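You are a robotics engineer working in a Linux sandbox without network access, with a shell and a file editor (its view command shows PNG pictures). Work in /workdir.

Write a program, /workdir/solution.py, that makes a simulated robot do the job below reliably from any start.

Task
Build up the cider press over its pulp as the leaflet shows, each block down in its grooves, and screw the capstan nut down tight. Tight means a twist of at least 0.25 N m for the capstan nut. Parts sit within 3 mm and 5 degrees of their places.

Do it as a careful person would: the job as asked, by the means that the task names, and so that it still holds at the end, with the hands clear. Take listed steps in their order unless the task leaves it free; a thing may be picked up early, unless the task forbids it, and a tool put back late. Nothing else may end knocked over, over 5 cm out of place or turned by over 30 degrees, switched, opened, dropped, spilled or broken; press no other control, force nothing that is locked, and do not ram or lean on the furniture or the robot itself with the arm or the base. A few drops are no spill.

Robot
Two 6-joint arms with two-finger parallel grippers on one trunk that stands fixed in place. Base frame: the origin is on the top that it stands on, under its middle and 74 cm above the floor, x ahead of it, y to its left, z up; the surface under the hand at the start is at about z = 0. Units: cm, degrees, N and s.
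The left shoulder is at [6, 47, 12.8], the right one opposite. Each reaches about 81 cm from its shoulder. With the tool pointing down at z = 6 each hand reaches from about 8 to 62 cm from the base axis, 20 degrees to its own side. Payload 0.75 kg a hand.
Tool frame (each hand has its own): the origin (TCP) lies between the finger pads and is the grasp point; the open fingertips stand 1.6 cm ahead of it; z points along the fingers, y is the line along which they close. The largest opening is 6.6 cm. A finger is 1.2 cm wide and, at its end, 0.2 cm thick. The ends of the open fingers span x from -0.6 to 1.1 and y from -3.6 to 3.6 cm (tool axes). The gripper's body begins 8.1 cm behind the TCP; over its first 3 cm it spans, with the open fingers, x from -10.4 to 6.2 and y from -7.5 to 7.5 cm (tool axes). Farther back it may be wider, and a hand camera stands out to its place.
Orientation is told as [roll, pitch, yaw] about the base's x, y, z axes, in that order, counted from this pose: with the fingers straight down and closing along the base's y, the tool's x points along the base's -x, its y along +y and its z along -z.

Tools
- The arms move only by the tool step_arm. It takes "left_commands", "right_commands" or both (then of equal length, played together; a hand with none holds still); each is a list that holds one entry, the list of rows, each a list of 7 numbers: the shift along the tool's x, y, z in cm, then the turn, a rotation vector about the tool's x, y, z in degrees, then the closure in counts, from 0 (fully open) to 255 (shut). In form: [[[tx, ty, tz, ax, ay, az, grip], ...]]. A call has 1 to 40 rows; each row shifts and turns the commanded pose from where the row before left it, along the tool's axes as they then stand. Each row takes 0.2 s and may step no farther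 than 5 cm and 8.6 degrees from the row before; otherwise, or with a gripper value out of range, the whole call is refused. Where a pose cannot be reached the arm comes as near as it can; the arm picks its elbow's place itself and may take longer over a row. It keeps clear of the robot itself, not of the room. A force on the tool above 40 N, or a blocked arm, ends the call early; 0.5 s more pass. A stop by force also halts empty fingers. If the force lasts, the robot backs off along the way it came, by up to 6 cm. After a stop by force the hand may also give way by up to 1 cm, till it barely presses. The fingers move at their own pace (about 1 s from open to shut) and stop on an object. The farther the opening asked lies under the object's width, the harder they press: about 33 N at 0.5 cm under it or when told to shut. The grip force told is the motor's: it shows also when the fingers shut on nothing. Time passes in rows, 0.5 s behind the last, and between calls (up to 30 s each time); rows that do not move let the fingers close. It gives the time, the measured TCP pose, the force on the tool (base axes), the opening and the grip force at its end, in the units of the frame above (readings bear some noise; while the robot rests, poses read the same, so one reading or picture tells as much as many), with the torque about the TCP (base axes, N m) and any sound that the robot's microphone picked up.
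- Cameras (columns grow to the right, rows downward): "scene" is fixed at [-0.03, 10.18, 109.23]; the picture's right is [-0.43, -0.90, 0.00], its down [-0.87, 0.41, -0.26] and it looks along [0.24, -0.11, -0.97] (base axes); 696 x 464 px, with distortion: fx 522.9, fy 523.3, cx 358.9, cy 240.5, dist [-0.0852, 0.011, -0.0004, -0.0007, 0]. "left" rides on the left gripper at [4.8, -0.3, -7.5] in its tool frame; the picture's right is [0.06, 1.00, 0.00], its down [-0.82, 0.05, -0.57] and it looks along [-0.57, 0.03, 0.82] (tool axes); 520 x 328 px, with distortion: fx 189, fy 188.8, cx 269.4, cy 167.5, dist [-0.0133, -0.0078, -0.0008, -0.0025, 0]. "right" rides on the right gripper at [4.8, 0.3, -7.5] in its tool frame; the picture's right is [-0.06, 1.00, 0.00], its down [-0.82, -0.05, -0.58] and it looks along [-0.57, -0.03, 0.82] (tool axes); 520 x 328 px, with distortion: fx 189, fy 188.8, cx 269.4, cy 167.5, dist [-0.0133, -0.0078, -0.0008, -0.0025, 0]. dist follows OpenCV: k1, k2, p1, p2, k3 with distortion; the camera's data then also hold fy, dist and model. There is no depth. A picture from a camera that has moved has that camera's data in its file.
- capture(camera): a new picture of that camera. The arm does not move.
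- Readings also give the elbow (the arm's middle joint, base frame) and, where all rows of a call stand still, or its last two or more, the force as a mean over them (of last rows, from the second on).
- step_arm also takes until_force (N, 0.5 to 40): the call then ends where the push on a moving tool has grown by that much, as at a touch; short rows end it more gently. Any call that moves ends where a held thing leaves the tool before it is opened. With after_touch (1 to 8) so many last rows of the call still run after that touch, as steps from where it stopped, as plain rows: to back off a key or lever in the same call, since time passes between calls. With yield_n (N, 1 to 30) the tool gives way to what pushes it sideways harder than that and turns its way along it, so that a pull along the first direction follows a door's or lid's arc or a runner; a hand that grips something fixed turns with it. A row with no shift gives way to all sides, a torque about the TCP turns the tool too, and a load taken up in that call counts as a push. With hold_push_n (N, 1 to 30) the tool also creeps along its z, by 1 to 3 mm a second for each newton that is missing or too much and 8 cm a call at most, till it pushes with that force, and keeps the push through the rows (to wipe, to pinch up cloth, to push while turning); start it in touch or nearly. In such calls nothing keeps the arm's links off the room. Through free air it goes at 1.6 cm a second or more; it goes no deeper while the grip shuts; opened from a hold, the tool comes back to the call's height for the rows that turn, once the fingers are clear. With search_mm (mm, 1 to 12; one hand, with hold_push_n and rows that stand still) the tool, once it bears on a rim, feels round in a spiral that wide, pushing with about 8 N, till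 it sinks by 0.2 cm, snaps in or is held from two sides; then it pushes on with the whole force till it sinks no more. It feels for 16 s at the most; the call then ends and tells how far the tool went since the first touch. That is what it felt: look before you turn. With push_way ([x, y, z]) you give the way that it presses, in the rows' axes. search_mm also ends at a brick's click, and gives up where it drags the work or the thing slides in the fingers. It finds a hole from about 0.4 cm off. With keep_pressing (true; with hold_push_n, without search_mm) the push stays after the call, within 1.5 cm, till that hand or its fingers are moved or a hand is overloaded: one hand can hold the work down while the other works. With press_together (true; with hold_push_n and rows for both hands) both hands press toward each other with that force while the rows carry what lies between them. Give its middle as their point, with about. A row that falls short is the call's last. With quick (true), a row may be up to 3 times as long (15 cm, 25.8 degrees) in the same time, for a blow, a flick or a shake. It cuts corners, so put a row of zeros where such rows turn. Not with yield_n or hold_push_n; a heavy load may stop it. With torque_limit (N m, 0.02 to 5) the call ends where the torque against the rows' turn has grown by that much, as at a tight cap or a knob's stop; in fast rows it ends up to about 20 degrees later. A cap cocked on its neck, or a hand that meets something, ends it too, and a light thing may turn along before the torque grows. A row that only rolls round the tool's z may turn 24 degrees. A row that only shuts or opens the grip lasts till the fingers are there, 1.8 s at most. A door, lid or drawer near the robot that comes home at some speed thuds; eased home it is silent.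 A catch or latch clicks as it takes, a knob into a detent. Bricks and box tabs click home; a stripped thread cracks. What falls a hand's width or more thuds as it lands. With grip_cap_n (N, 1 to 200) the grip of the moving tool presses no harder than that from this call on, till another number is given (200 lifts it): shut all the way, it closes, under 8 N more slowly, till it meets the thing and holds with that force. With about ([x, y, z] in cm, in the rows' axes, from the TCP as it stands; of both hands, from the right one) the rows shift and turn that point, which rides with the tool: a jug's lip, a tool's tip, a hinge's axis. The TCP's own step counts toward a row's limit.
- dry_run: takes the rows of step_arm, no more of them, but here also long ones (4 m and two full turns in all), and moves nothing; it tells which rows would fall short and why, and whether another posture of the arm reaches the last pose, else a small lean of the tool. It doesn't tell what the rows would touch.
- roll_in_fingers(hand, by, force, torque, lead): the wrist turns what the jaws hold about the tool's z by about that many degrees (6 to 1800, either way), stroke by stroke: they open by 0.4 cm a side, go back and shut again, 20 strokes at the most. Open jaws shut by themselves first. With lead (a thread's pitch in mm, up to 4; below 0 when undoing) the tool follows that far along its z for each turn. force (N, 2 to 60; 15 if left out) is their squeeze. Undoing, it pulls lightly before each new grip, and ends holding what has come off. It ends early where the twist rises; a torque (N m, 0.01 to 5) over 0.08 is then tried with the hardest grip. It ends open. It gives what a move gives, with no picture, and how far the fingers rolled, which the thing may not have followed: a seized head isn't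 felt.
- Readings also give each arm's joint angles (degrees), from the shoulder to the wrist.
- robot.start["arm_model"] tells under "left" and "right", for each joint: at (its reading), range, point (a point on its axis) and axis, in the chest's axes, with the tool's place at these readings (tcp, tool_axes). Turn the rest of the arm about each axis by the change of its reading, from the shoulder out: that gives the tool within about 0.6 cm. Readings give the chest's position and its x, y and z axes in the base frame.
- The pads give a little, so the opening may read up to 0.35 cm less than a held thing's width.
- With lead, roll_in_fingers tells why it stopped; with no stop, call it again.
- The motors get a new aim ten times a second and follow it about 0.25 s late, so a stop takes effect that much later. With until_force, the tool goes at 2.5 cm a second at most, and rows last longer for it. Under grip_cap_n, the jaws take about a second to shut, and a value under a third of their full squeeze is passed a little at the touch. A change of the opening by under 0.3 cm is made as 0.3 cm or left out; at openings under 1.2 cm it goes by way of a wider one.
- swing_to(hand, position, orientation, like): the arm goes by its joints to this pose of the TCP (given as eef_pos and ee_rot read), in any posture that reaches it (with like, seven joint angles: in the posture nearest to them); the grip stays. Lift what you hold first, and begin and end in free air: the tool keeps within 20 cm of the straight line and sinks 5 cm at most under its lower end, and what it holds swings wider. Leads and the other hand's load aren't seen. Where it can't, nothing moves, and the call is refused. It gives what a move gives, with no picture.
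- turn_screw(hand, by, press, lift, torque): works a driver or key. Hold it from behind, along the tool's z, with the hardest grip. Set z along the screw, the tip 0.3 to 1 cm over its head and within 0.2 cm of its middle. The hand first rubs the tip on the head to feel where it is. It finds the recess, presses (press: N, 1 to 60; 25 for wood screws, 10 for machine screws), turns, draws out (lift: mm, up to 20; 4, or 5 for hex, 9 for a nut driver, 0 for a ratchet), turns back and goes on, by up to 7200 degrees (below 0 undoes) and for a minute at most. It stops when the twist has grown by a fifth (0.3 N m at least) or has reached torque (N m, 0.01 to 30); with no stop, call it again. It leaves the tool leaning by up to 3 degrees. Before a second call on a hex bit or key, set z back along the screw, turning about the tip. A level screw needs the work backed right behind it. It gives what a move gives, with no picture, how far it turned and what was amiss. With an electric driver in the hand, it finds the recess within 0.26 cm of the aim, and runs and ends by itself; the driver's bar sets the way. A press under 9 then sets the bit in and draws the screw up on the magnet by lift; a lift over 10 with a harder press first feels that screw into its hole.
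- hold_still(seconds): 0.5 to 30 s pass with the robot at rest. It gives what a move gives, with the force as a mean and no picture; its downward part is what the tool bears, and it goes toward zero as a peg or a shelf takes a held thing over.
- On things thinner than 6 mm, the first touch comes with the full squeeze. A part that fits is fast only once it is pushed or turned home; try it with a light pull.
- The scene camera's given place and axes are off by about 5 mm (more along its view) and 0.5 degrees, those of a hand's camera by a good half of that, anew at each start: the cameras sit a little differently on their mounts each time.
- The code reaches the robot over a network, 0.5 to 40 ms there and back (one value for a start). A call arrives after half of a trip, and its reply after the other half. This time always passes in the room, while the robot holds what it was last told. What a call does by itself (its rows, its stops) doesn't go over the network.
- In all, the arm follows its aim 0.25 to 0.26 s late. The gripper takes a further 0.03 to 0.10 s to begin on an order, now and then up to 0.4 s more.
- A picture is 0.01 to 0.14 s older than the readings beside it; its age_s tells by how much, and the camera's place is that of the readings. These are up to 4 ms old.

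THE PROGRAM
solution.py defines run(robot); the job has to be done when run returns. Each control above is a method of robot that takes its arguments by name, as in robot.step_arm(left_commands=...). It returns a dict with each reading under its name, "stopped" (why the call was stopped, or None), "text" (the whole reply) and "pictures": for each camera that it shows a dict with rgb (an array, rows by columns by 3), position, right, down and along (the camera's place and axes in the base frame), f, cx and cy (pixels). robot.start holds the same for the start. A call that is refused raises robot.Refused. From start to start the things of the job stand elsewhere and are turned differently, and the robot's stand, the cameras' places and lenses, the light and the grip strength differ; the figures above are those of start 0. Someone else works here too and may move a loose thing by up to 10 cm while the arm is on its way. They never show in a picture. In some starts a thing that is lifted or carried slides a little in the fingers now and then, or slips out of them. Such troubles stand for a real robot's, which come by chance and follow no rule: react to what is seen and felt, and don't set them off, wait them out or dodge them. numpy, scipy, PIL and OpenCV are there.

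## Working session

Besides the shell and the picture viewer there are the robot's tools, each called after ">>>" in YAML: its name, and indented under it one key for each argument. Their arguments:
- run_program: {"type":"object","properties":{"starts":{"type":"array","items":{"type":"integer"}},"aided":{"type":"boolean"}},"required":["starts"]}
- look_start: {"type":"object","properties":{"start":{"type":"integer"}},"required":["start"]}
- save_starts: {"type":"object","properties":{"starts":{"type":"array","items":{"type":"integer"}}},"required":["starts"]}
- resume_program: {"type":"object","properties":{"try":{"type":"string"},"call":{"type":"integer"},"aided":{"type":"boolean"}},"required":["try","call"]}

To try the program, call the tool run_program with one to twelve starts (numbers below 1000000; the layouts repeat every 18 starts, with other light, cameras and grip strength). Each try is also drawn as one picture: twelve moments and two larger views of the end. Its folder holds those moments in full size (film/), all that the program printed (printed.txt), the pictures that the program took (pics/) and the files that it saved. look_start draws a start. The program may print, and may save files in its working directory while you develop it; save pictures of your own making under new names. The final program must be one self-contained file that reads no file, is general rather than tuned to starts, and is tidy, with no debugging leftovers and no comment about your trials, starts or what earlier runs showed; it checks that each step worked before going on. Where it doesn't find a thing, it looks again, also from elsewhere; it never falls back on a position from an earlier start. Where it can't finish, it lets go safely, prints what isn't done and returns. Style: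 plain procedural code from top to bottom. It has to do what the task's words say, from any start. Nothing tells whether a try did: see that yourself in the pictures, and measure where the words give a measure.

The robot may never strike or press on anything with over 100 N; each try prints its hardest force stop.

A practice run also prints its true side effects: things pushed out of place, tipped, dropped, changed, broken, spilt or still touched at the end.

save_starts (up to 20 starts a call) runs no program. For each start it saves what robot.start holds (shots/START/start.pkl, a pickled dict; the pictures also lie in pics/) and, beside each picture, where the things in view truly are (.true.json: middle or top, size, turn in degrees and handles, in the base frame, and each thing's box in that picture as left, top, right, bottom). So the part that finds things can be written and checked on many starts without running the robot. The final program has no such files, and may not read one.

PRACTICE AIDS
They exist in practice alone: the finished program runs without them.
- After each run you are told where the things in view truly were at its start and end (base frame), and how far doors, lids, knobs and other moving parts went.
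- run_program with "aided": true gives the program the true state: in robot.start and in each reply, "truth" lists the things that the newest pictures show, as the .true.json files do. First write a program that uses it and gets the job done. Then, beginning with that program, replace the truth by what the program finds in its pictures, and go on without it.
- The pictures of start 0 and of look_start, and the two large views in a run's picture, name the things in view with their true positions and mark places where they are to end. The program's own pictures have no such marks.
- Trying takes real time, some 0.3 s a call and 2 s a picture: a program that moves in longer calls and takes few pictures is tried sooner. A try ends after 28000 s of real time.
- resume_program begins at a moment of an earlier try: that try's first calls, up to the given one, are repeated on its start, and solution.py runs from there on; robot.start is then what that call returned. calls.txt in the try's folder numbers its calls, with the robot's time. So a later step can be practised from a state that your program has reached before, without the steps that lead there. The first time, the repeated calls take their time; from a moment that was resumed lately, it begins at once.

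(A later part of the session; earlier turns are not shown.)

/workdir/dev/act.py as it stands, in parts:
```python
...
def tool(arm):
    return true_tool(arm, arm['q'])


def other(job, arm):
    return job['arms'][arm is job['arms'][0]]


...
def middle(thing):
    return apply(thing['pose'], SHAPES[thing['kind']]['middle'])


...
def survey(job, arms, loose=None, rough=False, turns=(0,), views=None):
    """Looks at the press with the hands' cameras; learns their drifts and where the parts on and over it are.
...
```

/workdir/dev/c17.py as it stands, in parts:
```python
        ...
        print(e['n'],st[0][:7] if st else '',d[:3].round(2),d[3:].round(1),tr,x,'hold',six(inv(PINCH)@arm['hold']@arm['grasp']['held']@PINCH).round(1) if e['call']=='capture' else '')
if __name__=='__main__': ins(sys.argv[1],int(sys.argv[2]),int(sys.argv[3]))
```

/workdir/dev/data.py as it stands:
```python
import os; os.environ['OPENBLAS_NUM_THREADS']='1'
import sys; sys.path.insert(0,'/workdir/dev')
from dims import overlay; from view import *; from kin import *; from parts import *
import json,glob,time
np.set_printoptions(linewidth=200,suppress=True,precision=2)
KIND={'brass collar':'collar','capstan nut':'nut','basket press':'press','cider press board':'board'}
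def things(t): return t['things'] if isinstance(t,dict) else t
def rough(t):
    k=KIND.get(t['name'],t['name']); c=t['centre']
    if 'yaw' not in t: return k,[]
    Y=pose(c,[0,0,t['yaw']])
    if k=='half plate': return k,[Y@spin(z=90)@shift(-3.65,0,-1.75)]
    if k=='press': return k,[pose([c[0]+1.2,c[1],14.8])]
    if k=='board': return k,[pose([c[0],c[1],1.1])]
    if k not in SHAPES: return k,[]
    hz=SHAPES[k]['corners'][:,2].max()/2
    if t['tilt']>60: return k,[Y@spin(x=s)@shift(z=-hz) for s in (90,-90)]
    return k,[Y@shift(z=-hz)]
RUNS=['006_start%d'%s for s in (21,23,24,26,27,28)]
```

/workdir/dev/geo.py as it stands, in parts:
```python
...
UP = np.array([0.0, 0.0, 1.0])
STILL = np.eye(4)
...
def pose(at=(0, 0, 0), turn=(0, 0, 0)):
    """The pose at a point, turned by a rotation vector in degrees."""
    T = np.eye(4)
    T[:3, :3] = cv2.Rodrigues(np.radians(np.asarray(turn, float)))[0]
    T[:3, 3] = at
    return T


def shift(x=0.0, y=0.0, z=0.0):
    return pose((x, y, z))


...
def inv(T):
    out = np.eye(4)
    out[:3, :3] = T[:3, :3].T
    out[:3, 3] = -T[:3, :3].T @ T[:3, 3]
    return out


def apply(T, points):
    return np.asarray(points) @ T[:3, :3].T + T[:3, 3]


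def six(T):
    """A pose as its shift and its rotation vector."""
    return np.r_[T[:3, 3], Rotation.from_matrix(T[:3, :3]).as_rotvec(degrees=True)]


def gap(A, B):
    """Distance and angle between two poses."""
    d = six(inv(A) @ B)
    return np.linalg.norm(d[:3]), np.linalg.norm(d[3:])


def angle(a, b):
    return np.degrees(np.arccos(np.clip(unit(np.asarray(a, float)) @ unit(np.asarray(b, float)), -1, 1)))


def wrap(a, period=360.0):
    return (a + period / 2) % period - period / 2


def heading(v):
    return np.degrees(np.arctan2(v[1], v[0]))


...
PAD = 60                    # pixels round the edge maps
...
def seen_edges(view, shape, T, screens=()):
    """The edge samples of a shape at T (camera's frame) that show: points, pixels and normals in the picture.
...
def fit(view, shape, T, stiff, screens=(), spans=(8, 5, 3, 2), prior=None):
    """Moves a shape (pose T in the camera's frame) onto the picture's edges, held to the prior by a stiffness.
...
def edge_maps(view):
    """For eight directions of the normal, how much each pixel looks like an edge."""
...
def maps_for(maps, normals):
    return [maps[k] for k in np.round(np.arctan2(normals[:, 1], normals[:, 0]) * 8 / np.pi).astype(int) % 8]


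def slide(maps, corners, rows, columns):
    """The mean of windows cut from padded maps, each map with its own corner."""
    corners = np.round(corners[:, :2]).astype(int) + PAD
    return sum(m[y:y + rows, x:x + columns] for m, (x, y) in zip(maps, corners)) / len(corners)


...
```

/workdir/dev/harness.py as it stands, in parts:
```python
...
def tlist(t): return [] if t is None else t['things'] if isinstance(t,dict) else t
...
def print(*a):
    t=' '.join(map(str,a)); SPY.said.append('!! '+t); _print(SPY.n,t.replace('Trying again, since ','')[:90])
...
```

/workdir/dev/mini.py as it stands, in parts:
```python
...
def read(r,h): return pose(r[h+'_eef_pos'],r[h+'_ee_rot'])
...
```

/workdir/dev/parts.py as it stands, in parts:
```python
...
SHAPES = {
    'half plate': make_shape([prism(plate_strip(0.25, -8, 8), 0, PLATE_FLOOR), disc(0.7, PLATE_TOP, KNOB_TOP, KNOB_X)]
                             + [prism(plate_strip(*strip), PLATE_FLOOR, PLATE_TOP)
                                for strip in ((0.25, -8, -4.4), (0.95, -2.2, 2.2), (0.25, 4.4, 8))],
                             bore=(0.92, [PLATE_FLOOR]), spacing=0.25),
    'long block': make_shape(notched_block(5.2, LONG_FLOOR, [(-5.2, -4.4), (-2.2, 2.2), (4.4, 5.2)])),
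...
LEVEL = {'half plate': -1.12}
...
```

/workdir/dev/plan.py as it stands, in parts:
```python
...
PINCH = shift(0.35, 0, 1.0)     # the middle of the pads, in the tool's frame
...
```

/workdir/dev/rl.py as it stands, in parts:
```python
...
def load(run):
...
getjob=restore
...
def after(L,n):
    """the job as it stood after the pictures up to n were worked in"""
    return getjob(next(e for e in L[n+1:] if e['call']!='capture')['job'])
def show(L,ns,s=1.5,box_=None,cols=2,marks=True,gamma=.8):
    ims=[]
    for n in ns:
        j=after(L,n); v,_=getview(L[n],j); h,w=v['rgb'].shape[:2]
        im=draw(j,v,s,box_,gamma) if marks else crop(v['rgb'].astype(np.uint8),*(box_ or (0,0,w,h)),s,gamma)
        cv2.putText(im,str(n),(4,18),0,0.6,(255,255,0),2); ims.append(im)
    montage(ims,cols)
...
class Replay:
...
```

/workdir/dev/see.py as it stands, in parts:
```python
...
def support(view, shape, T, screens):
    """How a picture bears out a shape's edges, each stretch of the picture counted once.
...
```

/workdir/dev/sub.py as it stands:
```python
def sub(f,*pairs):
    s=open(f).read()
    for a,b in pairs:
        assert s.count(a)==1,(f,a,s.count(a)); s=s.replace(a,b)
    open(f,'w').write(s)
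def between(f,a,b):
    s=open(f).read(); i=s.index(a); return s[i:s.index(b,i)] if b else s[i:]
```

```bash
cd /workdir/dev; sed -n 150,333p geo.py
```

```text
    return (np.maximum(enter, 0) < np.minimum(leave, 1)).any(axis=1)


# ---------------------------------------------------------------- pictures

PAD = 60                    # pixels round the edge maps


def make_view(picture):
    """A picture with its lens and the camera's pose as it is read."""
    T = np.eye(4)
    T[:3, :3] = Rotation.from_matrix(np.c_[picture['right'], picture['down'], picture['along']]).as_matrix()
    T[:3, 3] = picture['position']
    rgb = np.asarray(picture['rgb'], np.float32)
    tone = cv2.GaussianBlur(np.sqrt(rgb + 12.0) * 16.0, (0, 0), 0.6)
    return {'rgb': rgb, 'tone': tone, 'read': T, 'pose': T, 'dist': np.asarray(picture.get('dist', np.zeros(5)), float),
            'f': np.array([picture['f'], picture.get('fy', picture['f'])]),
            'c': np.array([picture['cx'], picture['cy']])}


def project(view, points):
    """Pixels of points in the camera's frame."""
    z = np.maximum(points[..., 2], 0.5)
    x, y = np.clip(points[..., 0] / z, -2, 2), np.clip(points[..., 1] / z, -2, 2)
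    k1, k2, p1, p2, k3 = view['dist']
    r2 = np.minimum(x * x + y * y, 3.3)
    bend = 1 + r2 * (k1 + r2 * (k2 + r2 * k3))
    u = x * bend + 2 * p1 * x * y + p2 * (r2 + 2 * x * x)
    v = y * bend + p1 * (r2 + 2 * y * y) + 2 * p2 * x * y
    return np.stack([u, v], axis=-1) * view['f'] + view['c']


def in_picture(view, pixels, border=2):
    h, w = view['rgb'].shape[:2]
    return (pixels >= border).all(axis=-1) & (pixels[..., 0] < w - 1 - border) & (pixels[..., 1] < h - 1 - border)


def read_at(image, pixels):
    flat = pixels.reshape(-1, pixels.shape[-2], 2).astype(np.float32)
    values = cv2.remap(image, flat, None, cv2.INTER_LINEAR, borderMode=cv2.BORDER_REPLICATE)
    return values.reshape(pixels.shape[:-1] + image.shape[2:])


def seen_edges(view, shape, T, screens=()):
    """The edge samples of a shape at T (camera's frame) that show: points, pixels and normals in the picture.

    screens lists (shape, pose, margin) of what may stand in front.
    """
    eye = inv(T)[:3, 3]
    sight = eye - shape['points']
    front1, front2 = np.sum(shape['face1'] * sight, axis=1) > 0, np.sum(shape['face2'] * sight, axis=1) > 0
    keep = np.where(shape['smooth'], front1 != front2, front1 | front2)
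    points, along = shape['points'][keep], shape['along'][keep]
    placed = apply(T, points)
    keep = in_picture(view, project(view, placed)) & (placed[:, 2] > 1)
    points, along = points[keep], along[keep]
    keep = ~hidden_by(shape, eye, points)
    for other, S, margin in screens:
        keep &= ~hidden_by(other, inv(S)[:3, 3], apply(inv(S) @ T, points), margin)
    points, along = points[keep], along[keep]
    pixels = project(view, apply(T, points))
    tangent = unit(project(view, apply(T, points + 0.02 * along)) - pixels)
    return points, pixels, np.c_[-tangent[:, 1], tangent[:, 0]]


def edge_profiles(view, pixels, normals, span):
    """The strength of the picture's edges along each normal, every half pixel."""
    steps = np.arange(-span - 1, span + 1.01, 0.5)
    line = pixels[:, None] + steps[None, :, None] * normals[:, None]
    side = np.c_[normals[:, 1], -normals[:, 0]][:, None]
    tone = sum(read_at(view['tone'], line + s * side) for s in (-1.5, 0, 1.5)) / 3
    step = tone[:, 2:] - tone[:, :-2]
    grey = step.mean(axis=2, keepdims=True)
    return steps[1:-1], np.sqrt(grey[..., 0] ** 2 + 4 * np.mean((step - grey) ** 2, axis=2))


def edge_peaks(view, pixels, normals, span, count=4):
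    """The places of the strongest edges along each normal and how far to trust them."""
    steps, strength = edge_profiles(view, pixels, normals, span)
    left, mid, right = strength[:, :-2], strength[:, 1:-1], strength[:, 2:]
    peak = np.where((mid > left) & (mid >= right), mid, 0)
    place = steps[1:-1] + 0.25 * np.clip((left - right) / np.minimum(left - 2 * mid + right, -1e-6), -1, 1)
    order = np.argsort(-peak, axis=1)[:, :count]
    peak = np.take_along_axis(peak, order, axis=1)
    return np.take_along_axis(place, order, axis=1), peak ** 2 / (peak ** 2 + 36)


def fit(view, shape, T, stiff, screens=(), spans=(8, 5, 3, 2), prior=None):
    """Moves a shape (pose T in the camera's frame) onto the picture's edges, held to the prior by a stiffness.

    Gives the pose, the share of its edges that was found, their number and the information matrix.
    """
    prior = T if prior is None else prior
    found, info = np.zeros(1), np.zeros((6, 6))
    for span in spans:
        points, pixels, normals = seen_edges(view, shape, T, screens)
        if len(points) < 12:
            return T, 0.0, 0, np.zeros((6, 6))
        places, trust = edge_peaks(view, pixels, normals, span)
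        for width in span * np.array([0.6, 0.45, 0.35, 0.3]):
            placed = apply(T, points)
            off = places - np.sum((project(view, placed) - pixels) * normals, axis=1)[:, None]
            weight = trust * np.exp(-0.5 * (off / width) ** 2)
            found = weight.max(axis=1)
            error = np.sum(weight * off, axis=1) / (weight.sum(axis=1) + 1e-9)
            pull = normals * view['f'] / placed[:, 2:]
            pull = np.c_[pull, -np.sum(pull * placed[:, :2], axis=1) / placed[:, 2]] @ T[:3, :3]
            J = np.c_[pull, np.radians(np.cross(points, pull))]
            weighted = J.T * found / (8 * width ** 2)
            info = weighted @ J
            move = np.linalg.solve(info + stiff, weighted @ error - stiff @ six(inv(prior) @ T))
            T = T @ pose(move[:3], move[3:])
    return T, float(found.mean()), len(found), info


def edge_maps(view):
    """For eight directions of the normal, how much each pixel looks like an edge."""
    if 'maps' not in view:
        dx, dy = (cv2.Sobel(view['tone'], cv2.CV_32F, *order, scale=1 / 8) for order in ((1, 0), (0, 1)))
        strength = []
        for a in np.radians(np.arange(0, 180, 22.5)):
            step = dx * np.float32(np.cos(a)) + dy * np.float32(np.sin(a))
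            grey = step.mean(axis=2)
            strength.append(np.sqrt(grey ** 2 + 4 * np.mean((step - grey[..., None]) ** 2, axis=2)))
        clean = [np.maximum(strength[k] - 1.5 * strength[k - 4], 0) ** 2 for k in range(8)]
        view['maps'] = np.array([cv2.copyMakeBorder(cv2.GaussianBlur(m / (m + 16), (0, 0), 1.0), *[PAD] * 4,
                                                    cv2.BORDER_CONSTANT, value=0.1) for m in clean])
    return view['maps']


def maps_for(maps, normals):
    return [maps[k] for k in np.round(np.arctan2(normals[:, 1], normals[:, 0]) * 8 / np.pi).astype(int) % 8]


def slide(maps, corners, rows, columns):
    """The mean of windows cut from padded maps, each map with its own corner."""
    corners = np.round(corners[:, :2]).astype(int) + PAD
    return sum(m[y:y + rows, x:x + columns] for m, (x, y) in zip(maps, corners)) / len(corners)


def locate(view, shape, T, stiff, screens, reach, moves=(STILL,)):
    """Like fit, but first slides the shape over the picture by up to reach cm, after each of some moves."""
    depth = np.linalg.norm(apply(T, shape['middle']))
    reach = int(min(PAD, reach * view['f'][0] / max(depth, 8)))
    starts = []
    for guess in (T @ move for move in moves):
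        points, pixels, normals = (a[::len(a) // 250 + 1] for a in seen_edges(view, shape, guess, screens))
        if len(points) >= 12:
            score = slide(maps_for(edge_maps(view), normals), pixels - reach, 2 * reach + 1, 2 * reach + 1)
            tops = np.argwhere(score == cv2.dilate(score, np.ones((7, 7))))
            away = np.median(apply(guess, points)[:, 2]) / view['f'][0]
            starts += [(score[y, x], shift((x - reach) * away, (y - reach) * away) @ guess) for y, x in tops]
    starts = [T] + [start for _, start in sorted(starts, key=lambda start: -start[0])[:3]]
    fits = [fit(view, shape, start, stiff, screens, prior=T) for start in starts]
    moves = [six(inv(T) @ found[0]) for found in fits]
    return fits[np.argmax([found[1] - 0.002 * move @ stiff @ move for found, move in zip(fits, moves)])]


def carried_over(T):
    """Turns a small move of a frame into the move that it gives the pose T in it, in T's own axes."""
    A = np.kron(np.eye(2), T[:3, :3].T)
    A[:3, 3:] = T[:3, :3].T @ np.radians(np.cross(np.eye(3), T[:3, 3])).T
    return A


def stiffness(slack, T=STILL):
    """The information on a pose T in a frame that may be off by so much along and about the frame's axes."""
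    A = carried_over(T)
    return np.linalg.inv(A @ np.diag(np.square(slack)) @ A.T)


def reconcile(poses, slacks, sightings):
    """The poses of cameras and things that agree best with all sightings (camera, thing, pose, information)."""
    best = list(poses)
    for _ in range(3):
        H = np.diag(1 / np.concatenate(slacks) ** 2)
        pull = H @ np.concatenate([six(inv(now) @ T) for now, T in zip(best, poses)])
        for camera, thing, T, info in sightings:
            now = inv(best[camera]) @ best[thing]
            J = np.zeros((6, len(pull)))
            J[:, 6 * thing:6 * thing + 6], J[:, 6 * camera:6 * camera + 6] = np.eye(6), -carried_over(now)
            H, pull = H + J.T @ info @ J, pull + J.T @ info @ six(inv(now) @ T)
        best = [T @ pose(move[:3], move[3:]) for T, move in zip(best, np.linalg.solve(H, pull).reshape(-1, 6))]
    return best
```

```bash
cd /workdir/dev; export OPENBLAS_NUM_THREADS=1; python3 -c "
from rl import *
L=load('026:107'); show(L,[140,141,148,149],s=2.4,box_=(130,40,410,260))"
```

```text
(no output)
```

View /workdir/v/a.png

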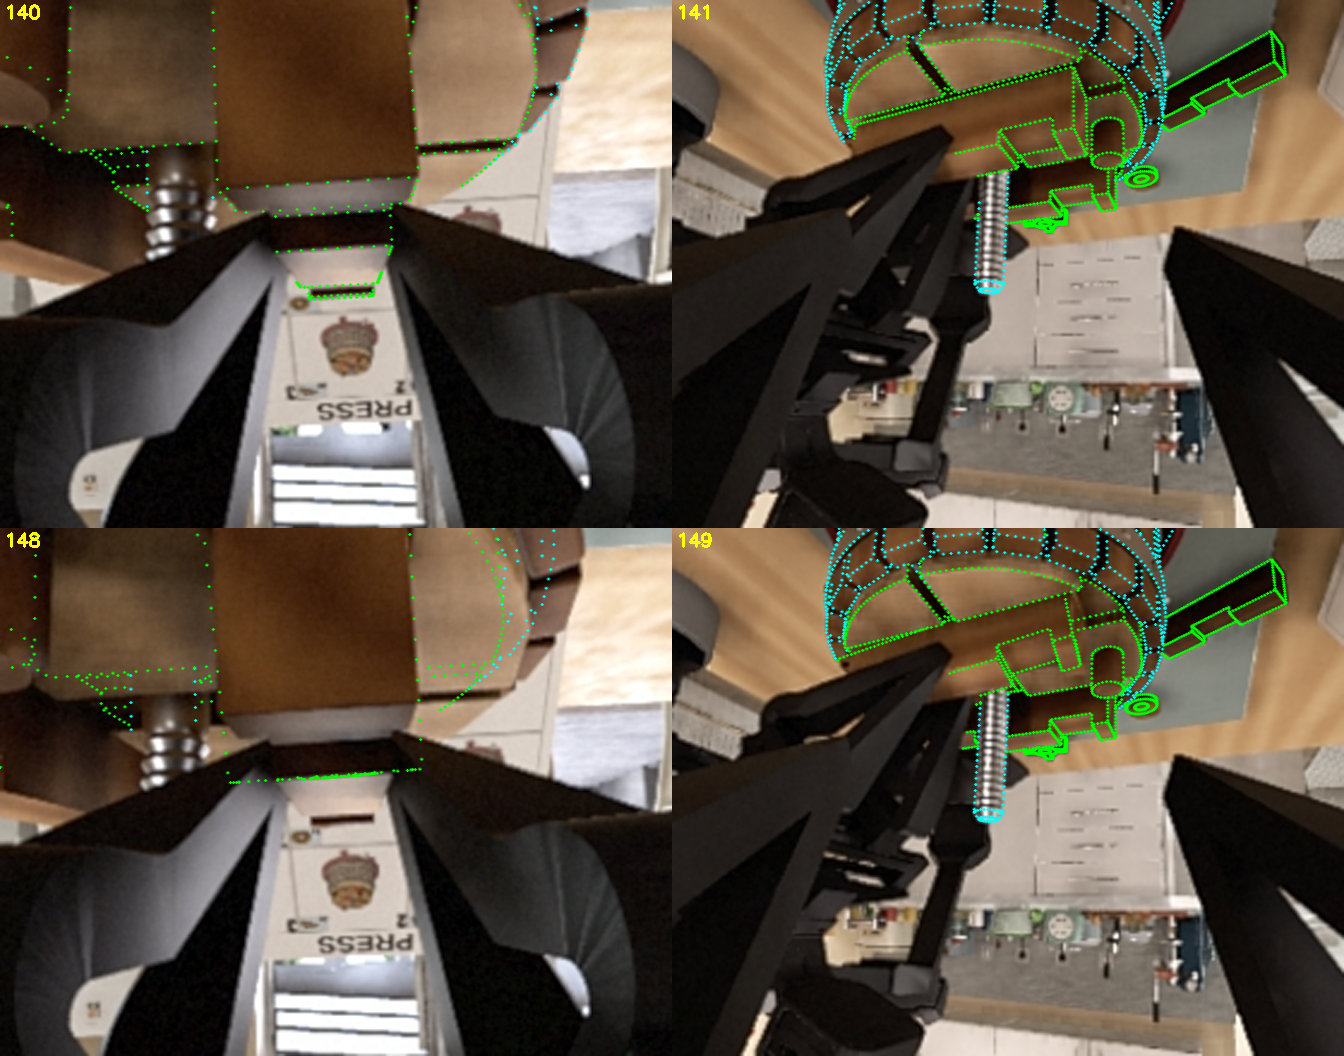

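```bash
cd /workdir/dev; export OPENBLAS_NUM_THREADS=1; cat > c18.py <<'EOF'
from rl import *
def replay(L,n,verbose=True,**k):
    j=getjob(L[n]['job']); arm=next(a for a in j['arms'] if a['load']); th=arm['load']; j['robot']=Replay([L[n],L[n+1]])
    old=act.sighting
    def spy(job,view,thing,*a,**kw):
        f=old(job,view,thing,*a,**kw); d=six(inv(inv(view['pose'])@thing['pose'])@f[0])
        print('  ',view['camera'],thing['kind'],'held'*(thing is th),'share %.2f n %d'%f[1:3],d[:3].round(2),d[3:].round(1)); return f
    if verbose: act.sighting=spy
    try: s=survey(j,[arm,other(j,arm)],th,**k)
    finally: act.sighting=old
    return j,arm,th,s
if __name__=='__main__':
    L=load(sys.argv[1])
    for n in map(int,sys.argv[2:]): print(n); replay(L,n)
EOF
python3 c18.py 026:107 140 148; python3 c17.py 026:96 187 225 2>&1 | grep -v line_up | cut -c1-170
```

```text
140
   right press  share 0.55 n 64 [-0.02 -0.04  0.02] [-0.   0.1  0. ]
   right long block held share 0.57 n 145 [-0.03  0.01 -0.01] [0.2 1.  0.1]
   left press  share 0.62 n 849 [-0.02 -0.03 -0.01] [0.1 0.  0. ]
   left long block held share 0.52 n 190 [-0.01 -0.08  0.  ] [-1.4  1.4 -0.8]
   right press  share 0.54 n 57 [ 0.   -0.08 -0.01] [-0.2  0.  -0.5]
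   right half plate  share 0.53 n 122 [-0.    0.03  0.02] [ 0.2 -0.1 -0.6]
   right half plate  share 0.64 n 41 [ 0.01 -0.05  0.  ] [-0.2  0.1 -0.1]
   right long block  share 0.64 n 102 [-0.   -0.02  0.  ] [-0.3  0.  -0.3]
   right long block held share 0.57 n 145 [-0.    0.01  0.  ] [ 0.1 -0.   0.1]
   left press  share 0.62 n 850 [-0.   -0.01 -0.01] [ 0.1 -0.   0. ]
   left half plate  share 0.69 n 76 [ 0.01 -0.05 -0.01] [ 0.1 -0.2 -0.4]
   left half plate  share 0.67 n 201 [0.   0.06 0.05] [-0.3  0.3  0. ]
   left long block  share 0.71 n 130 [-0.02  0.   -0.  ] [-0.   0.1 -0. ]
   left long block held share 0.52 n 190 [-0.01 -0.02 -0.  ] [-0.5  0.2 -0.4]
148
   right press  share 0.52 n 73 [0.02 0.   0.02] [-0.   0.1  0. ]
   right long block held share 0.57 n 66 [-0.39 -0.02 -0.48] [-0.7 12.8 -0.2]
   left press  share 0.62 n 846 [-0.01 -0.01 -0.03] [ 0.1 -0.   0. ]
   left long block held share 0.50 n 134 [ 0.04 -0.   -0.03] [-0.6 -0.4 -0. ]
   right press  share 0.14 n 67 [ 0.01 -0.04  0.  ] [-0.1 -0.  -0.1]
   right half plate  share 0.14 n 112 [ 0.03 -0.01 -0.  ] [-0.2  0.2 -0.6]
   right half plate  share 0.20 n 48 [0.06 0.03 0.09] [-0.3  0.1  0.1]
   right long block  share 0.07 n 99 [-0.    0.   -0.01] [-0.3  0.1  0.2]
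   right long block held share 0.58 n 65 [-0.   -0.   -0.04] [0.  0.6 0. ]
   left press  share 0.62 n 848 [-0.01 -0.03 -0.02] [ 0.1  0.2 -0. ]
   left half plate  share 0.70 n 72 [-0.01 -0.03  0.  ] [ 0.  -0.3 -0.1]
   left half plate  share 0.69 n 208 [0.01 0.02 0.07] [-0.3  0.4 -0.2]
   left long block  share 0.71 n 143 [-0.01 -0.02  0.04] [0.  0.2 0.1]
   left long block held share 0.37 n 139 [-0.07  0.09 -0.08] [-0.3 -1.4 -1.1]
187 go_to_w [ 15.05 -29.93  -9.41] [ 1.9 13.1 16.7] T[ 16.4 -26.6   6.7] y-163 t12  hold 
188 go_to_w [ 15.04 -29.93  -9.41] [ 1.9 13.1 16.7] T[ 16.4 -26.6   6.7] y-163 t12  hold [-0.  -0.  -0.   0.8  1.4  0.2]
189 go_to_w [ 0.23 -0.24  2.85] [-1.3 -0.2 -0.8] T[ 1.2  3.1 19.2] y179 t2 F[1 7 4] op1.90 hold 
191 survey [ 0.01 -0.2   2.95] [-1.5 -1.2 -0.9] T[ 1.2  3.1 19.2] y179 t2  hold [ 0.  -0.  -0.   1.   1.1  0.1]
195 survey [-0.07 -0.06  1.13] [ 0.2 -0.7  0.2] T[ 1.1  3.2 17.4] y-180 t1  hold [-0.  -0.1 -0.1  1.1  1.  -0. ]
196 heave [0.05 0.12 0.07] [-0.7 -0.6  0.2] T[ 1.2  3.4 16.4] y-179 t1 F[ -3 -17  -1] op1.90 hold 
198 survey [-1.05 -0.36 -0.44] [-2.4 16.  -5.7] T[ 1.2  3.4 16.4] y-179 t1  hold [ 0.3 -0.2 -0.4  6.  17.9  3.7]
    0.76/1.04
199 heave [-1.05 -0.35  0.72] [-1.2 15.6 -5.5] T[ 1.2  3.4 17.5] y-179 t1 F[ 2 14 -2] op1.90 hold 
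202 heave [0.1  0.02 0.62] [ 0.1 -0.5  0.2] T[ 1.8  3.8 17.6] y-173 t16 F[-1 -2  7] op1.90 hold 
204 survey [-0.18 -0.03  0.97] [-0.3 -3.9 -6.1] T[ 1.8  3.8 17.6] y-173 t16  hold [ 0.3 -0.5 -0.6 10.4 17.4  7.5]
    0.28/1.32
205 heave [-0.15 -0.04  1.48] [ 0.2 -4.  -6.1] T[ 1.8  3.8 18.1] y-174 t15 F[ 2 11 -4] op1.90 hold 
213 heave [0.21 0.04 0.54] [ 0.2  0.2 -0.3] T[ 2.1  3.9 16.8] y-168 t3 F[-2 -8  5] op1.90 hold 
215 survey [0.52 0.23 0.09] [1.7 2.4 3.1] T[ 2.1  3.9 16.8] y-168 t3  hold [ 0.4 -0.4 -0.5  6.5 18.   6.7]
    0.60/0.34
216 heave [ 0.57 -0.01  0.56] [1.9 2.6 3. ] T[ 2.2  3.7 17.3] y-168 t3 F[ 1  8 -5] op1.90 hold 
220 heave [-0.07 -0.05  0.21] [ 0.6  0.9 -0.1] T[ 1.5  3.6 16.9] y-171 t2 F[-2 -4  4] op1.90 hold 
222 survey [0.01 0.07 0.29] [1.1 1.3 2.3] T[ 1.5  3.6 16.9] y-171 t2  hold [ 0.1 -0.4 -0.1  4.8 17.5  5.2]
    0.04/0.43
223 heave [0.01 0.08 0.72] [1.5 1.2 2.5] T[ 1.5  3.6 17.4] y-171 t2 F[ 2  6 -6] op1.90 hold 
```

```bash
cd /workdir/dev; export OPENBLAS_NUM_THREADS=1; cat > b1.py <<'EOF'
# collects all surveys / regards of held parts with truth
from rl import *
def err(j,th,tr):
    """est against truth: position rel. press, yaw, tilt"""
    p,t=tr; c=np.array(t['centre'])-(np.r_[apply(pose(p['centre'],(0,0,p['yaw']+90)),(1.2,0,0))[:2],0]-j['press']['pose'][:3,3]*(1,1,0) if p else 0)
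    m=apply(th['pose'],(SHAPES[th['kind']]['low']+SHAPES[th['kind']]['high'])/2)
    tilt=angle(th['pose'][:3,2],UP); 
    dy=abs(wrap(heading(th['pose'][:3,0])-t['yaw'],90)) if th['kind'] not in('collar',) and t['tilt']<30 else 0
    return np.linalg.norm(m-c),max(abs(min(tilt,180-tilt)-min(t['tilt'],180-t['tilt'])),dy)
def cases(run):
    L=load(run); out=[]
    for e in L[1:-3]:
        n=e['n']
        if e['call']=='capture' and 'survey' in e['stack'] and 'insert' in e['stack'] and 'take_post' not in e['stack'] and L[n+1]['call']=='capture' and L[n-1]['call']!='capture':
            j0=getjob(e['job']); j=after(L,n); a0=next((a for a in j0['arms'] if a['load']),None); a=next((a for a in j['arms'] if a['load']),None)
            if not a or not a0: continue
            ts=tlist(L[n+1]['reply'].get('truth'))+tlist(e['reply'].get('truth')); p=next((t for t in ts if t['name']=='basket press'),None); th=a['load']
            tt=sorted([t for t in ts if 'centre' in t and rough(t)[0]==th['kind']],key=lambda t:np.linalg.norm(t['centre']-middle(th)))[:1]
            if not tt or not p: continue
            rough_='go_to_work' in L[n-1]['stack']
            out.append(dict(run=run,n=n,kind=th['kind'],rough=rough_,before=err(j0,a0['load'],(p,tt[0])),after=err(j,th,(p,tt[0])),change=gap(a0['hold'],a['hold']),truth=(p,tt[0]),entries=[L[n],L[n+1]]))
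    return out
if __name__=='__main__':
    C=[]
    for d in sorted(glob.glob('/workdir/runs/023*')+glob.glob('/workdir/runs/026*')): C+=cases(os.path.basename(d))
    pickle.dump(C,open('held.pkl','wb')); print(len(C))
    for k in LEVEL:
        A=np.array([c['after'] for c in C if c['kind']==k]); print(k,len(A),np.percentile(A,[50,90,99],axis=0).round(2).T.tolist())
    last=None
    for c in C:
        if c['after'][1]>3.5 or c['change'][1]>5 or c['change'][0]>0.5:
            if last and last['run']==c['run'] and c['n']-last['n']<16 and last['after'][1]>3.5: last=c; continue
            print(c['run'][1:3],c['run'][9:],c['n'],c['kind'],'R'*c['rough'],'before %.2f %.0f'%c['before'],'after %.2f %.0f'%c['after'],'change %.2f %.0f'%c['change']); last=c
EOF
time python3 b1.py
```

```text
898
half plate 155 [[0.09, 0.13, 0.25], [0.51, 0.86, 1.1]]
long block 202 [[0.07, 0.13, 0.68], [0.57, 1.79, 9.82]]
dark block 172 [[0.07, 0.11, 0.16], [0.61, 1.1, 1.63]]
thrust bar 232 [[0.09, 0.14, 0.25], [0.61, 1.1, 2.26]]
collar 63 [[0.12, 0.37, 0.83], [1.92, 9.2, 16.29]]
nut 74 [[0.12, 0.35, 0.43], [0.79, 1.92, 3.29]]
23 56 270 collar  before 0.10 4 after 0.17 3 change 0.19 7
23 57 325 nut  before 0.83 2 after 0.09 0 change 0.52 3
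23 62 104 long block  before 0.58 4 after 0.06 1 change 0.29 6
23 63 318 collar  before 0.18 5 after 0.18 4 change 0.03 2
23 64 277 collar  before 0.35 4 after 0.34 0 change 0.10 5
23 64 283 collar  before 0.33 11 after 0.37 9 change 0.03 2
23 65 89 long block  before 0.31 8 after 0.05 0 change 0.42 7
23 66 375 collar  before 0.48 16 after 0.39 12 change 0.10 4
23 68 256 collar  before 0.12 5 after 0.07 4 change 0.18 3
23 69 276 collar  before 0.06 8 after 0.11 0 change 0.24 8
23 69 283 collar  before 0.42 0 after 0.29 5 change 0.19 5
23 70 68 long block  before 0.22 6 after 0.05 1 change 0.31 6
23 70 246 collar  before 0.18 2 after 0.28 6 change 0.10 5
23 71 246 collar  before 0.29 6 after 0.54 2 change 0.12 5
23 71 256 collar  before 0.47 29 after 0.39 23 change 0.09 6
23 71 283 collar  before 0.88 10 after 0.79 10 change 0.21 1
26 100 397 thrust bar R before 0.44 5 after 0.08 1 change 0.70 7
26 100 453 collar R before 0.22 12 after 0.13 3 change 0.21 9
26 100 471 collar  before 0.17 12 after 0.12 5 change 0.19 8
26 103 279 collar R before 0.71 5 after 0.17 3 change 0.14 8
26 103 287 collar  before 0.06 8 after 0.07 4 change 0.06 4
26 107 29 half plate R before 0.74 3 after 0.09 0 change 0.57 4
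26 107 118 long block R before 0.57 1 after 0.08 0 change 0.56 2
26 107 148 long block  before 0.06 0 after 0.40 10 change 0.75 13
26 107 193 long block  before 0.39 3 after 0.49 4 change 0.25 1
26 90 63 half plate R before 1.16 2 after 0.06 0 change 0.99 3
26 90 72 half plate  before 0.25 5 after 0.07 1 change 0.36 5
26 90 139 long block  before 0.09 0 after 0.40 9 change 0.90 14
26 93 315 collar R before 0.65 6 after 0.12 3 change 0.19 10
26 93 326 collar  before 0.13 5 after 0.07 4 change 0.09 1
26 93 373 nut R before 0.28 0 after 0.26 5 change 0.16 1
26 94 240 collar R before 0.48 4 after 0.11 3 change 0.16 8
26 96 197 long block  before 0.07 1 after 1.01 15 change 1.27 18
26 96 292 long block  before 0.12 0 after 0.26 9 change 0.91 15
26 97 273 collar R before 0.58 4 after 0.23 1 change 0.06 6
26 97 279 collar  before 0.29 11 after 0.23 10 change 0.10 2
26 97 438 nut R before 0.95 1 after 0.09 2 change 0.57 2
26 98 222 thrust bar  before 0.17 3 after 0.09 4 change 0.10 1
26 99 35 half plate R before 0.55 5 after 0.07 0 change 0.51 4
26 99 58 half plate R before 0.27 12 after 0.12 1 change 1.47 14
real	0m14.894s
user	0m13.336s
sys	0m1.547s
```

```bash
cd /workdir/dev; grep -n "def support" -A14 see.py; cat > b2.py <<'EOF'
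from b1 import *
import geo,multiprocessing as mp,time
C=pickle.load(open('held.pkl','rb'))
def one(a):
    c,slide_,variant=a; VARIANTS[variant]()
    j=getjob(c['entries'][0]['job']); arm=next(a for a in j['arms'] if a['load']); th=arm['load']; j['robot']=Replay(c['entries'])
    if slide_: arm['hold']=PINCH@pose((slide_/100,0,-abs(slide_)/100),(0,slide_,0))@inv(PINCH)@arm['hold']; th['pose']=tool(arm)@arm['hold']
    try: act.survey(j,[arm,other(j,arm)],th,rough=c['rough'])
    except Trouble: return 9,99
    return err(j,th,c['truth'])
def mk(base,pen,power=1):
    def locate(view, shape, T, stiff, screens, reach, moves=(STILL,)):
        depth = np.linalg.norm(apply(T, shape['middle']))
        reach = int(min(PAD, reach * view['f'][0] / max(depth, 8)))
        starts = []
        for guess in (T @ move for move in moves):
            points, pixels, normals = (a[::len(a) // 250 + 1] for a in seen_edges(view, shape, guess, screens))
            if len(points) >= 12:
                score = slide(maps_for(edge_maps(view), normals), pixels - reach, 2 * reach + 1, 2 * reach + 1)
                tops = np.argwhere(score == cv2.dilate(score, np.ones((7, 7))))
                away = np.median(apply(guess, points)[:, 2]) / view['f'][0]
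                starts += [(score[y, x], shift((x - reach) * away, (y - reach) * away) @ guess) for y, x in tops]
        starts = [T] + [start for _, start in sorted(starts, key=lambda start: -start[0])[:3]]
        fits = [fit(view, shape, start, stiff, screens, prior=T) for start in starts]
        moves = [six(inv(T) @ found[0]) for found in fits]; most=max(f[2] for f in fits)+1
        return fits[np.argmax([(found[1]-base)*(found[2]/most)**power - pen * move @ stiff @ move for found, move in zip(fits, moves)])]
    def setup(): act.locate=locate
    return setup
VARIANTS={'old':mk(0,0.002,0),'cnt':mk(0.25,0.002),'cntpen':mk(0.25,0.005),'sqrt':mk(0.2,0.004,0.5),'pen':mk(0,0.012,0)}
rng=np.random.default_rng(0)
bad=[c for c in C if (c['run'][9:],c['n']) in (('107',148),('90',139),('96',197),('96',292))]
slid=[c for c in C if c['change'][1]>5 and c['after'][1]<3.5 and c['kind']!='collar']
good=[c for c in C if c['after'][0]<0.15 and c['after'][1]<1.5 and c['kind']!='collar']; good=[good[i] for i in rng.permutation(len(good))[:40]]
if __name__=='__main__':
    with mp.Pool(2) as p:
        for v in sys.argv[1:]:
            t=time.time(); print(v,'bad',np.round(p.map(one,[(c,0,v) for c in bad]),2).tolist())
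            R=np.array(p.map(one,[(c,0,v) for c in slid])); print('  slid',R[:,1].round(0))
            for s in (14,28):
                R=np.array(p.map(one,[(c,s*(-1)**k,v) for k,c in enumerate(good)])); print('  synth',s,'fails',[(c['kind'][:4],int(r[1])) for c,r in zip(good,R) if r[1]>2.5 or r[0]>0.3])
            print('  t',round(time.time()-t))
EOF
export OPENBLAS_NUM_THREADS=1; python3 b2.py old cnt sqrt
```

```text
123:def support(view, shape, T, screens):
124-    """How a picture bears out a shape's edges, each stretch of the picture counted once.
125-
126-    Gives the evidence for the shape, and the share of its edges that shows on its weakest side and slant.
127-    """
128-    _, pixels, normals = seen_edges(view, shape, T, screens)
129-    if len(pixels) < 30:
130-        return -np.inf, 0.0
131-    places, trust = edge_peaks(view, pixels, normals, 2)
132-    found, ways = (trust * np.exp(-0.5 * (places / 0.8) ** 2)).max(axis=1), arc(1, step=22.5).T
133-    weight = 1 / np.sum(np.exp(-np.sum((pixels[:, None] - pixels) ** 2, axis=2) / 8) * (normals @ normals.T) ** 2, axis=1)
134-    groups = (pixels - pixels.mean(axis=0)) @ ways > 0, (normals @ ways) ** 2
135-    return weight @ (found - 0.35), np.sqrt(np.prod([((weight * found) @ group / (weight @ group)).min() for group in groups]))
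136-
137-
old bad [[0.4, 9.83], [0.4, 8.93], [1.01, 15.13], [0.26, 8.76]]
  slid [1. 0. 1. 1. 1. 1.]
  synth 14 fails [('nut', 6), ('long', 5), ('long', 18)]
  synth 28 fails [('long', 5), ('long', 4), ('nut', 7), ('dark', 3), ('dark', 0), ('dark', 3), ('long', 5), ('thru', 3), ('long', 18)]
  t 148
cnt bad [[0.08, 0.26], [0.11, 0.74], [1.01, 15.13], [0.1, 0.17]]
  slid [1. 0. 1. 1. 1. 1.]
  synth 14 fails [('nut', 5), ('long', 5)]
  synth 28 fails [('long', 6), ('long', 4), ('nut', 7), ('dark', 3), ('dark', 0), ('dark', 3), ('long', 5), ('thru', 3), ('long', 18)]
  t 160
sqrt bad [[0.08, 0.26], [0.11, 0.74], [1.01, 15.13], [0.26, 8.76]]
  slid [1. 0. 1. 1. 1. 1.]
  synth 14 fails [('nut', 5), ('long', 5)]
  synth 28 fails [('long', 6), ('long', 4), ('nut', 7), ('dark', 3), ('dark', 0), ('dark', 3), ('long', 5), ('thru', 3), ('long', 18)]
  t 156
```

```bash
cd /workdir/dev; export OPENBLAS_NUM_THREADS=1; python3 c18.py 026:96 197;  python3 -c "
from rl import *
L=load('026:96'); show(L,[194,195,197,198],s=2.0,box_=(100,0,440,260))"
```

```text
197
   right press  share 0.59 n 262 [0.03 0.03 0.01] [ 0.1  0.1 -0.1]
   right long block held share 0.76 n 132 [-0.49  0.01 -0.69] [ 0.1 17.   0. ]
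   left press  share 0.58 n 1052 [-0.02 -0.03 -0.03] [-0.1 -0.   0. ]
   left long block held share 0.53 n 155 [-0.03 -0.   -0.04] [-1.   0.4 -0.2]
   right press  share 0.58 n 278 [-0.11  0.04  0.16] [-0.1 -1.1  0.1]
   right half plate  share 0.33 n 196 [0.   0.01 0.1 ] [ 0.   1.5 -0.4]
   right half plate  share 0.00 n 0 [0. 0. 0.] [0. 0. 0.]
   right long block  share 0.63 n 91 [-0.09  0.03  0.13] [-0.1 -1.1 -0.5]
   right long block held share 0.33 n 72 [ 0.04  0.01 -0.05] [0.4 0.6 0.2]
   left press  share 0.58 n 1046 [-0.03 -0.09 -0.08] [-0.   0.4 -0. ]
   left half plate  share 0.72 n 83 [-0.   -0.03 -0.03] [ 0.1 -0.1 -0.2]
   left half plate  share 0.67 n 224 [0.01 0.07 0.  ] [ 0.2  0.5 -0.1]
   left long block  share 0.67 n 178 [ 0.03  0.05 -0.06] [-0.4  0.3 -0. ]
   left long block held share 0.33 n 149 [ 0.14  0.09 -0.09] [-0.2 -0.6 -0.6]
```

View /workdir/v/a.png

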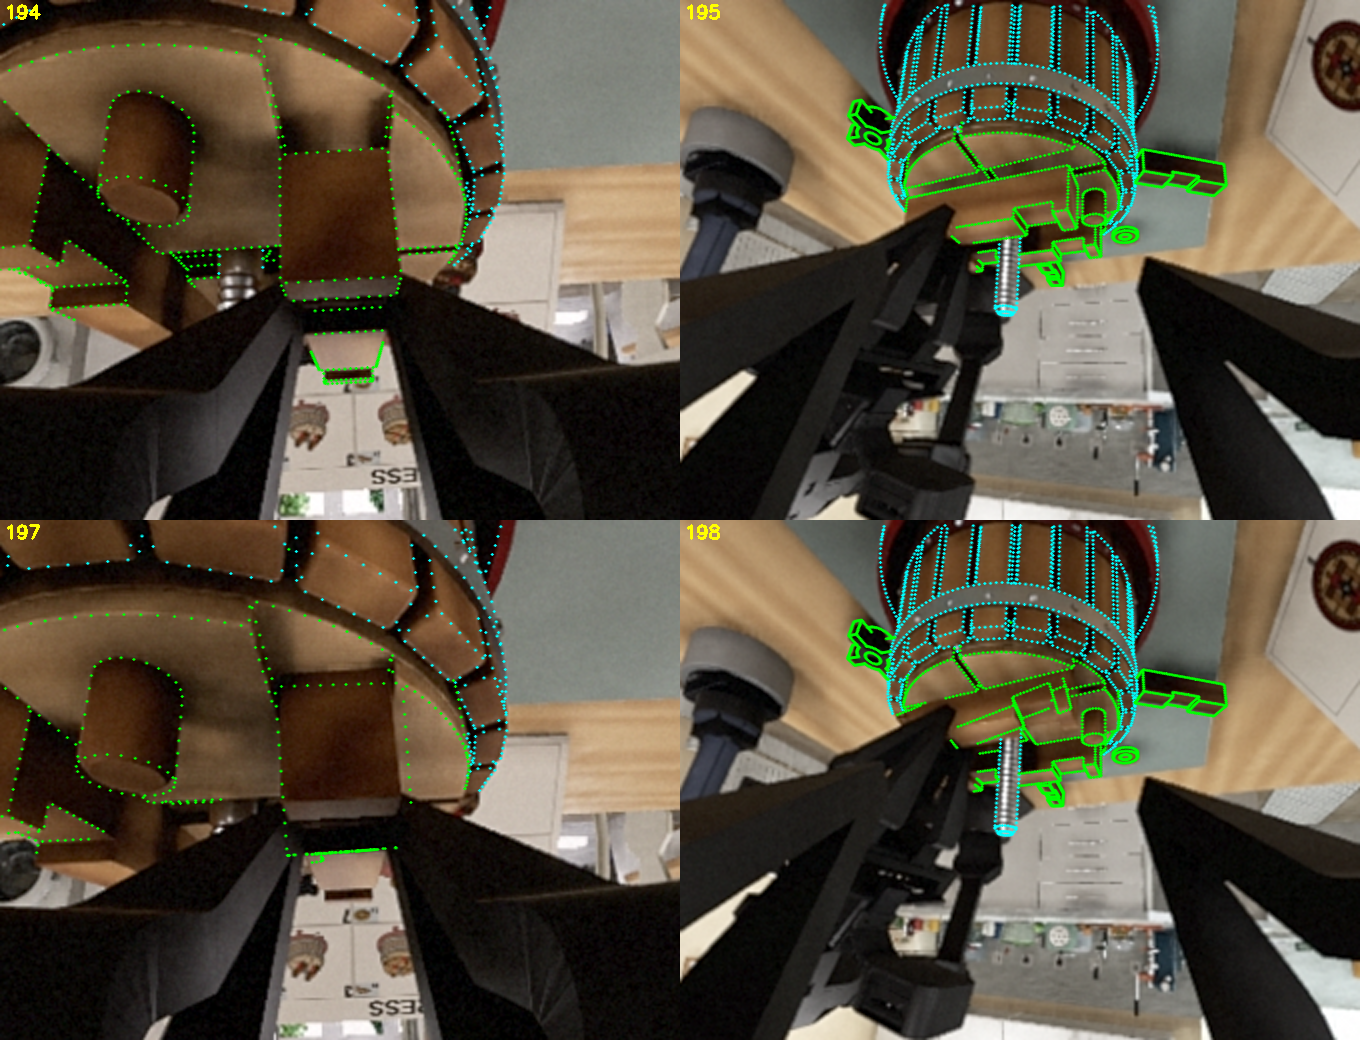

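```bash
cd /workdir/dev; python3 - <<'EOF'
s=open('b2.py').read()
s=s.replace("        return fits[np.argmax([(found","        if power==9: return fits[np.argmax([support(view,shape,found[0],screens)[0] - pen * move @ stiff @ move for found, move in zip(fits, moves)])]\n        return fits[np.argmax([(found")
s=s.replace("VARIANTS={","VARIANTS={'sup':mk(0,0.1,9),'sup3':mk(0,0.4,9),")
open('b2.py','w').write(s)
EOF
export OPENBLAS_NUM_THREADS=1; python3 b2.py sup sup3
```

```text
sup bad [[0.08, 0.27], [0.11, 0.74], [0.11, 0.95], [0.1, 0.17]]
  slid [1. 0. 1. 1. 1. 1.]
  synth 14 fails [('nut', 5), ('long', 3)]
  synth 28 fails [('long', 5), ('nut', 7), ('dark', 3), ('dark', 0), ('dark', 3), ('thru', 3), ('long', 2)]
  t 180
sup3 bad [[0.08, 0.27], [0.11, 0.74], [0.11, 0.95], [0.1, 0.17]]
  slid [1. 0. 1. 1. 1. 1.]
  synth 14 fails [('nut', 5), ('long', 3)]
  synth 28 fails [('long', 5), ('nut', 7), ('dark', 3), ('dark', 0), ('dark', 3), ('thru', 3), ('long', 2)]
  t 176
```

```bash
cd /workdir/dev; export OPENBLAS_NUM_THREADS=1; mkdir -p old/c10; cp geo.py kin.py parts.py see.py plan.py act.py job.py old/c10/; python3 - <<'EOF'
from sub import *
s=between('see.py','def support(','\n\ndef ')
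sub('see.py',(s+'\n\n',''))
sub('geo.py',('def locate(',s+'\n\ndef locate('),
("np.argmax([found[1] - 0.002 * move @ stiff @ move for found, move in zip(fits, moves)])","np.argmax([support(view, shape, found[0], screens)[0] - 0.25 * move @ stiff @ move for found, move in zip(fits, moves)])"))
EOF
sed -n '/^def support/,/^def carried/p' geo.py | head -22; python3 c17.py 026:100 367 378 | cut -c1-170;  python3 q4.py 026:98 249 270 collar | cut -c1-190
```

```text
def support(view, shape, T, screens):
    """How a picture bears out a shape's edges, each stretch of the picture counted once.

    Gives the evidence for the shape, and the share of its edges that shows on its weakest side and slant.
    """
    _, pixels, normals = seen_edges(view, shape, T, screens)
    if len(pixels) < 30:
        return -np.inf, 0.0
    places, trust = edge_peaks(view, pixels, normals, 2)
    found, ways = (trust * np.exp(-0.5 * (places / 0.8) ** 2)).max(axis=1), arc(1, step=22.5).T
    weight = 1 / np.sum(np.exp(-np.sum((pixels[:, None] - pixels) ** 2, axis=2) / 8) * (normals @ normals.T) ** 2, axis=1)
    groups = (pixels - pixels.mean(axis=0)) @ ways > 0, (normals @ ways) ** 2
    return weight @ (found - 0.35), np.sqrt(np.prod([((weight * found) @ group / (weight @ group)).min() for group in groups]))


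def locate(view, shape, T, stiff, screens, reach, moves=(STILL,)):
    """Like fit, but first slides the shape over the picture by up to reach cm, after each of some moves."""
    depth = np.linalg.norm(apply(T, shape['middle']))
    reach = int(min(PAD, reach * view['f'][0] / max(depth, 8)))
    starts = []
    for guess in (T @ move for move in moves):
        points, pixels, normals = (a[::len(a) // 250 + 1] for a in seen_edges(view, shape, guess, screens))
367 go_to_w [  2.41 -34.63 -12.75] [ 0.6  0.4 -4.9] T[-1.6 34.3  6.8] y-5 t1  hold 
368 go_to_w [  2.29 -34.64 -12.75] [ 0.6  0.4 -5.1] T[-1.6 34.3  6.8] y-5 t1  hold [-0.1 -0.1 -0.2 -0.2 -0.2 -0.7]
369 go_to_w [-0.33 -0.28  4.84] [ 0.6  0.2 -0.2] T[ 1.2 -0.4 24.6] y-180 t0 F[-3 11 -3] op2.77 hold 
371 survey [-0.07 -0.4   4.98] [ 0.   0.  -1.5] T[ 1.2 -0.4 24.6] y-180 t0  hold [-0.2  0.  -0.1  0.8 -0.2 -0.4]
372 line_up [0.08 0.04 3.17] [0.5 0.2 0. ] T[ 1.3  0.  22.8] y-178 t1 F[  7 -30   4] op2.77 hold 
373 line_up [0.05 0.08 3.54] [0.3 0.2 0. ] T[ 1.3  0.1 23.2] y-178 t1 F[  4 -17  -3] op2.77 hold 
374 line_up [0.07 0.03 3.93] [-0.2  0.1 -0.1] T[ 1.3  0.1 23.6] y-178 t0 F[ 0  1 -8] op2.77 hold 
375 line_up [-0.03  0.24  3.77] [0.1 0.4 0.2] T[ 1.2  0.2 23.5] y-178 t1 F[ 1 -1 -7] op2.77 hold 
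376 line_up [-0.01  0.1   3.84] [-0.4  0.3  0.1] T[ 1.2  0.1 23.5] y-178 t0 F[ 1 -3 -7] op2.77 hold 
377 line_up [ 0.02 -0.02  3.95] [-0.7  0.2 -0.4] T[ 1.3  0.  23.6] y-178 t0 F[  4 -23   2] op2.77 hold 
378 line_up [0.03 0.15 3.5 ] [-0.1  0.1  0.1] T[ 1.3  0.1 23.2] y-178 t0 F[  5 -25   4] op2.77 hold 
[33.62  0.05 14.8 ]
    !! Trying again, since DROP collar.
249 approach/seek/look_over l [39.45, 10.97, 26.1] op6.57 true [([37.1, -18.2, 1.4], -82.0, 0)] est []
250 approach/seek/look_over  true [([37.1, -18.2, 1.4], -82.0, 0)] est []
251 approach/seek/look_over r [36.27, -20.29, 23.06] op6.58 true [([37.1, -18.2, 1.4], -82.0, 0)] est []
252 approach/seek/look_over  true [([37.1, -18.2, 1.4], -82.0, 0)] est [([36.75, -18.8, 1.39], 1)]
253 approach/travel r [39.12, -19.17, 9.11] op5.98 true [([37.1, -18.2, 1.4], -82.0, 0)] est [([36.75, -18.8, 1.39], 1)]
254 approach/look_about  true [([37.1, -18.2, 1.4], -82.0, 0)] est [([36.71, -18.6, 1.4], 0)]
255 take/line_up/glide r [38.16, -18.77, 4.48] op5.98 true [([37.1, -18.2, 1.4], -82.0, 0)] est [([36.71, -18.6, 1.4], 0)]
256 take  true [([37.1, -18.2, 1.4], -82.0, 0)] est [([36.75, -18.61, 1.53], 0)]
257 take/line_up/glide r [37.95, -18.46, 2.88] op6.06 true [([37.1, -18.2, 1.4], -82.0, 0)] est [([36.75, -18.61, 1.53], 0)]
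258 take/line_up r [37.97, -18.49, 2.88] op6.02 true [([37.1, -18.2, 1.4], -82.0, 0)] est [([36.75, -18.61, 1.53], 0)]
259 take/line_up r [37.98, -18.49, 2.88] op6.02 true [([37.1, -18.2, 1.4], -82.0, 0)] est [([36.75, -18.61, 1.53], 0)]
260 take/line_up r [38.0, -18.5, 2.88] op6.02 true [([37.1, -18.2, 1.4], -82.0, 0)] est [([36.75, -18.61, 1.53], 0)]
    !! Trying again, since the right hand is held back.
261 free_hands/get_clear/draw_back r [38.75, -19.08, 7.34] op5.98 true [([37.1, -18.2, 1.4], -82.0, 0)] est [([36.75, -18.61, 1.53], 0)]
262 approach/travel r [35.09, -18.49, 8.64] op5.98 true [([37.1, -18.2, 1.4], -82.0, 0)] est [([36.75, -18.61, 1.53], 0)]
263 approach/look_about  true [([37.1, -18.2, 1.4], -82.0, 0)] est [([36.85, -18.47, 1.4], 0)]
264 take/line_up/glide r [36.2, -18.38, 4.33] op5.98 true [([37.1, -18.2, 1.4], -82.0, 0)] est [([36.85, -18.47, 1.4], 0)]
265 take  true [([37.1, -18.2, 1.4], -82.0, 0)] est [([36.77, -18.47, 1.46], 0)]
266 take/line_up/glide r [36.44, -18.23, 2.71] op6.08 true [([37.1, -18.2, 1.4], -82.0, 0)] est [([36.77, -18.47, 1.46], 0)]
267 take/line_up r [36.49, -18.19, 2.71] op6.08 true [([37.1, -18.2, 1.4], -82.0, 0)] est [([36.77, -18.47, 1.46], 0)]
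268 take/line_up r [36.54, -18.16, 2.69] op6.02 true [([37.1, -18.2, 1.4], -82.0, 0)] est [([36.77, -18.47, 1.46], 0)]
269 take/line_up r [36.54, -18.08, 2.7] op5.94 true [([37.1, -18.2, 1.4], -82.0, 0)] est [([36.77, -18.47, 1.46], 0)]
    !! Trying again, since the right hand is held back.
270 free_hands/get_clear/draw_back r [35.39, -18.05, 7.44] op5.98 true [([37.1, -18.2, 1.4], -82.0, 0)] est [([36.77, -18.47, 1.46], 0)]
```

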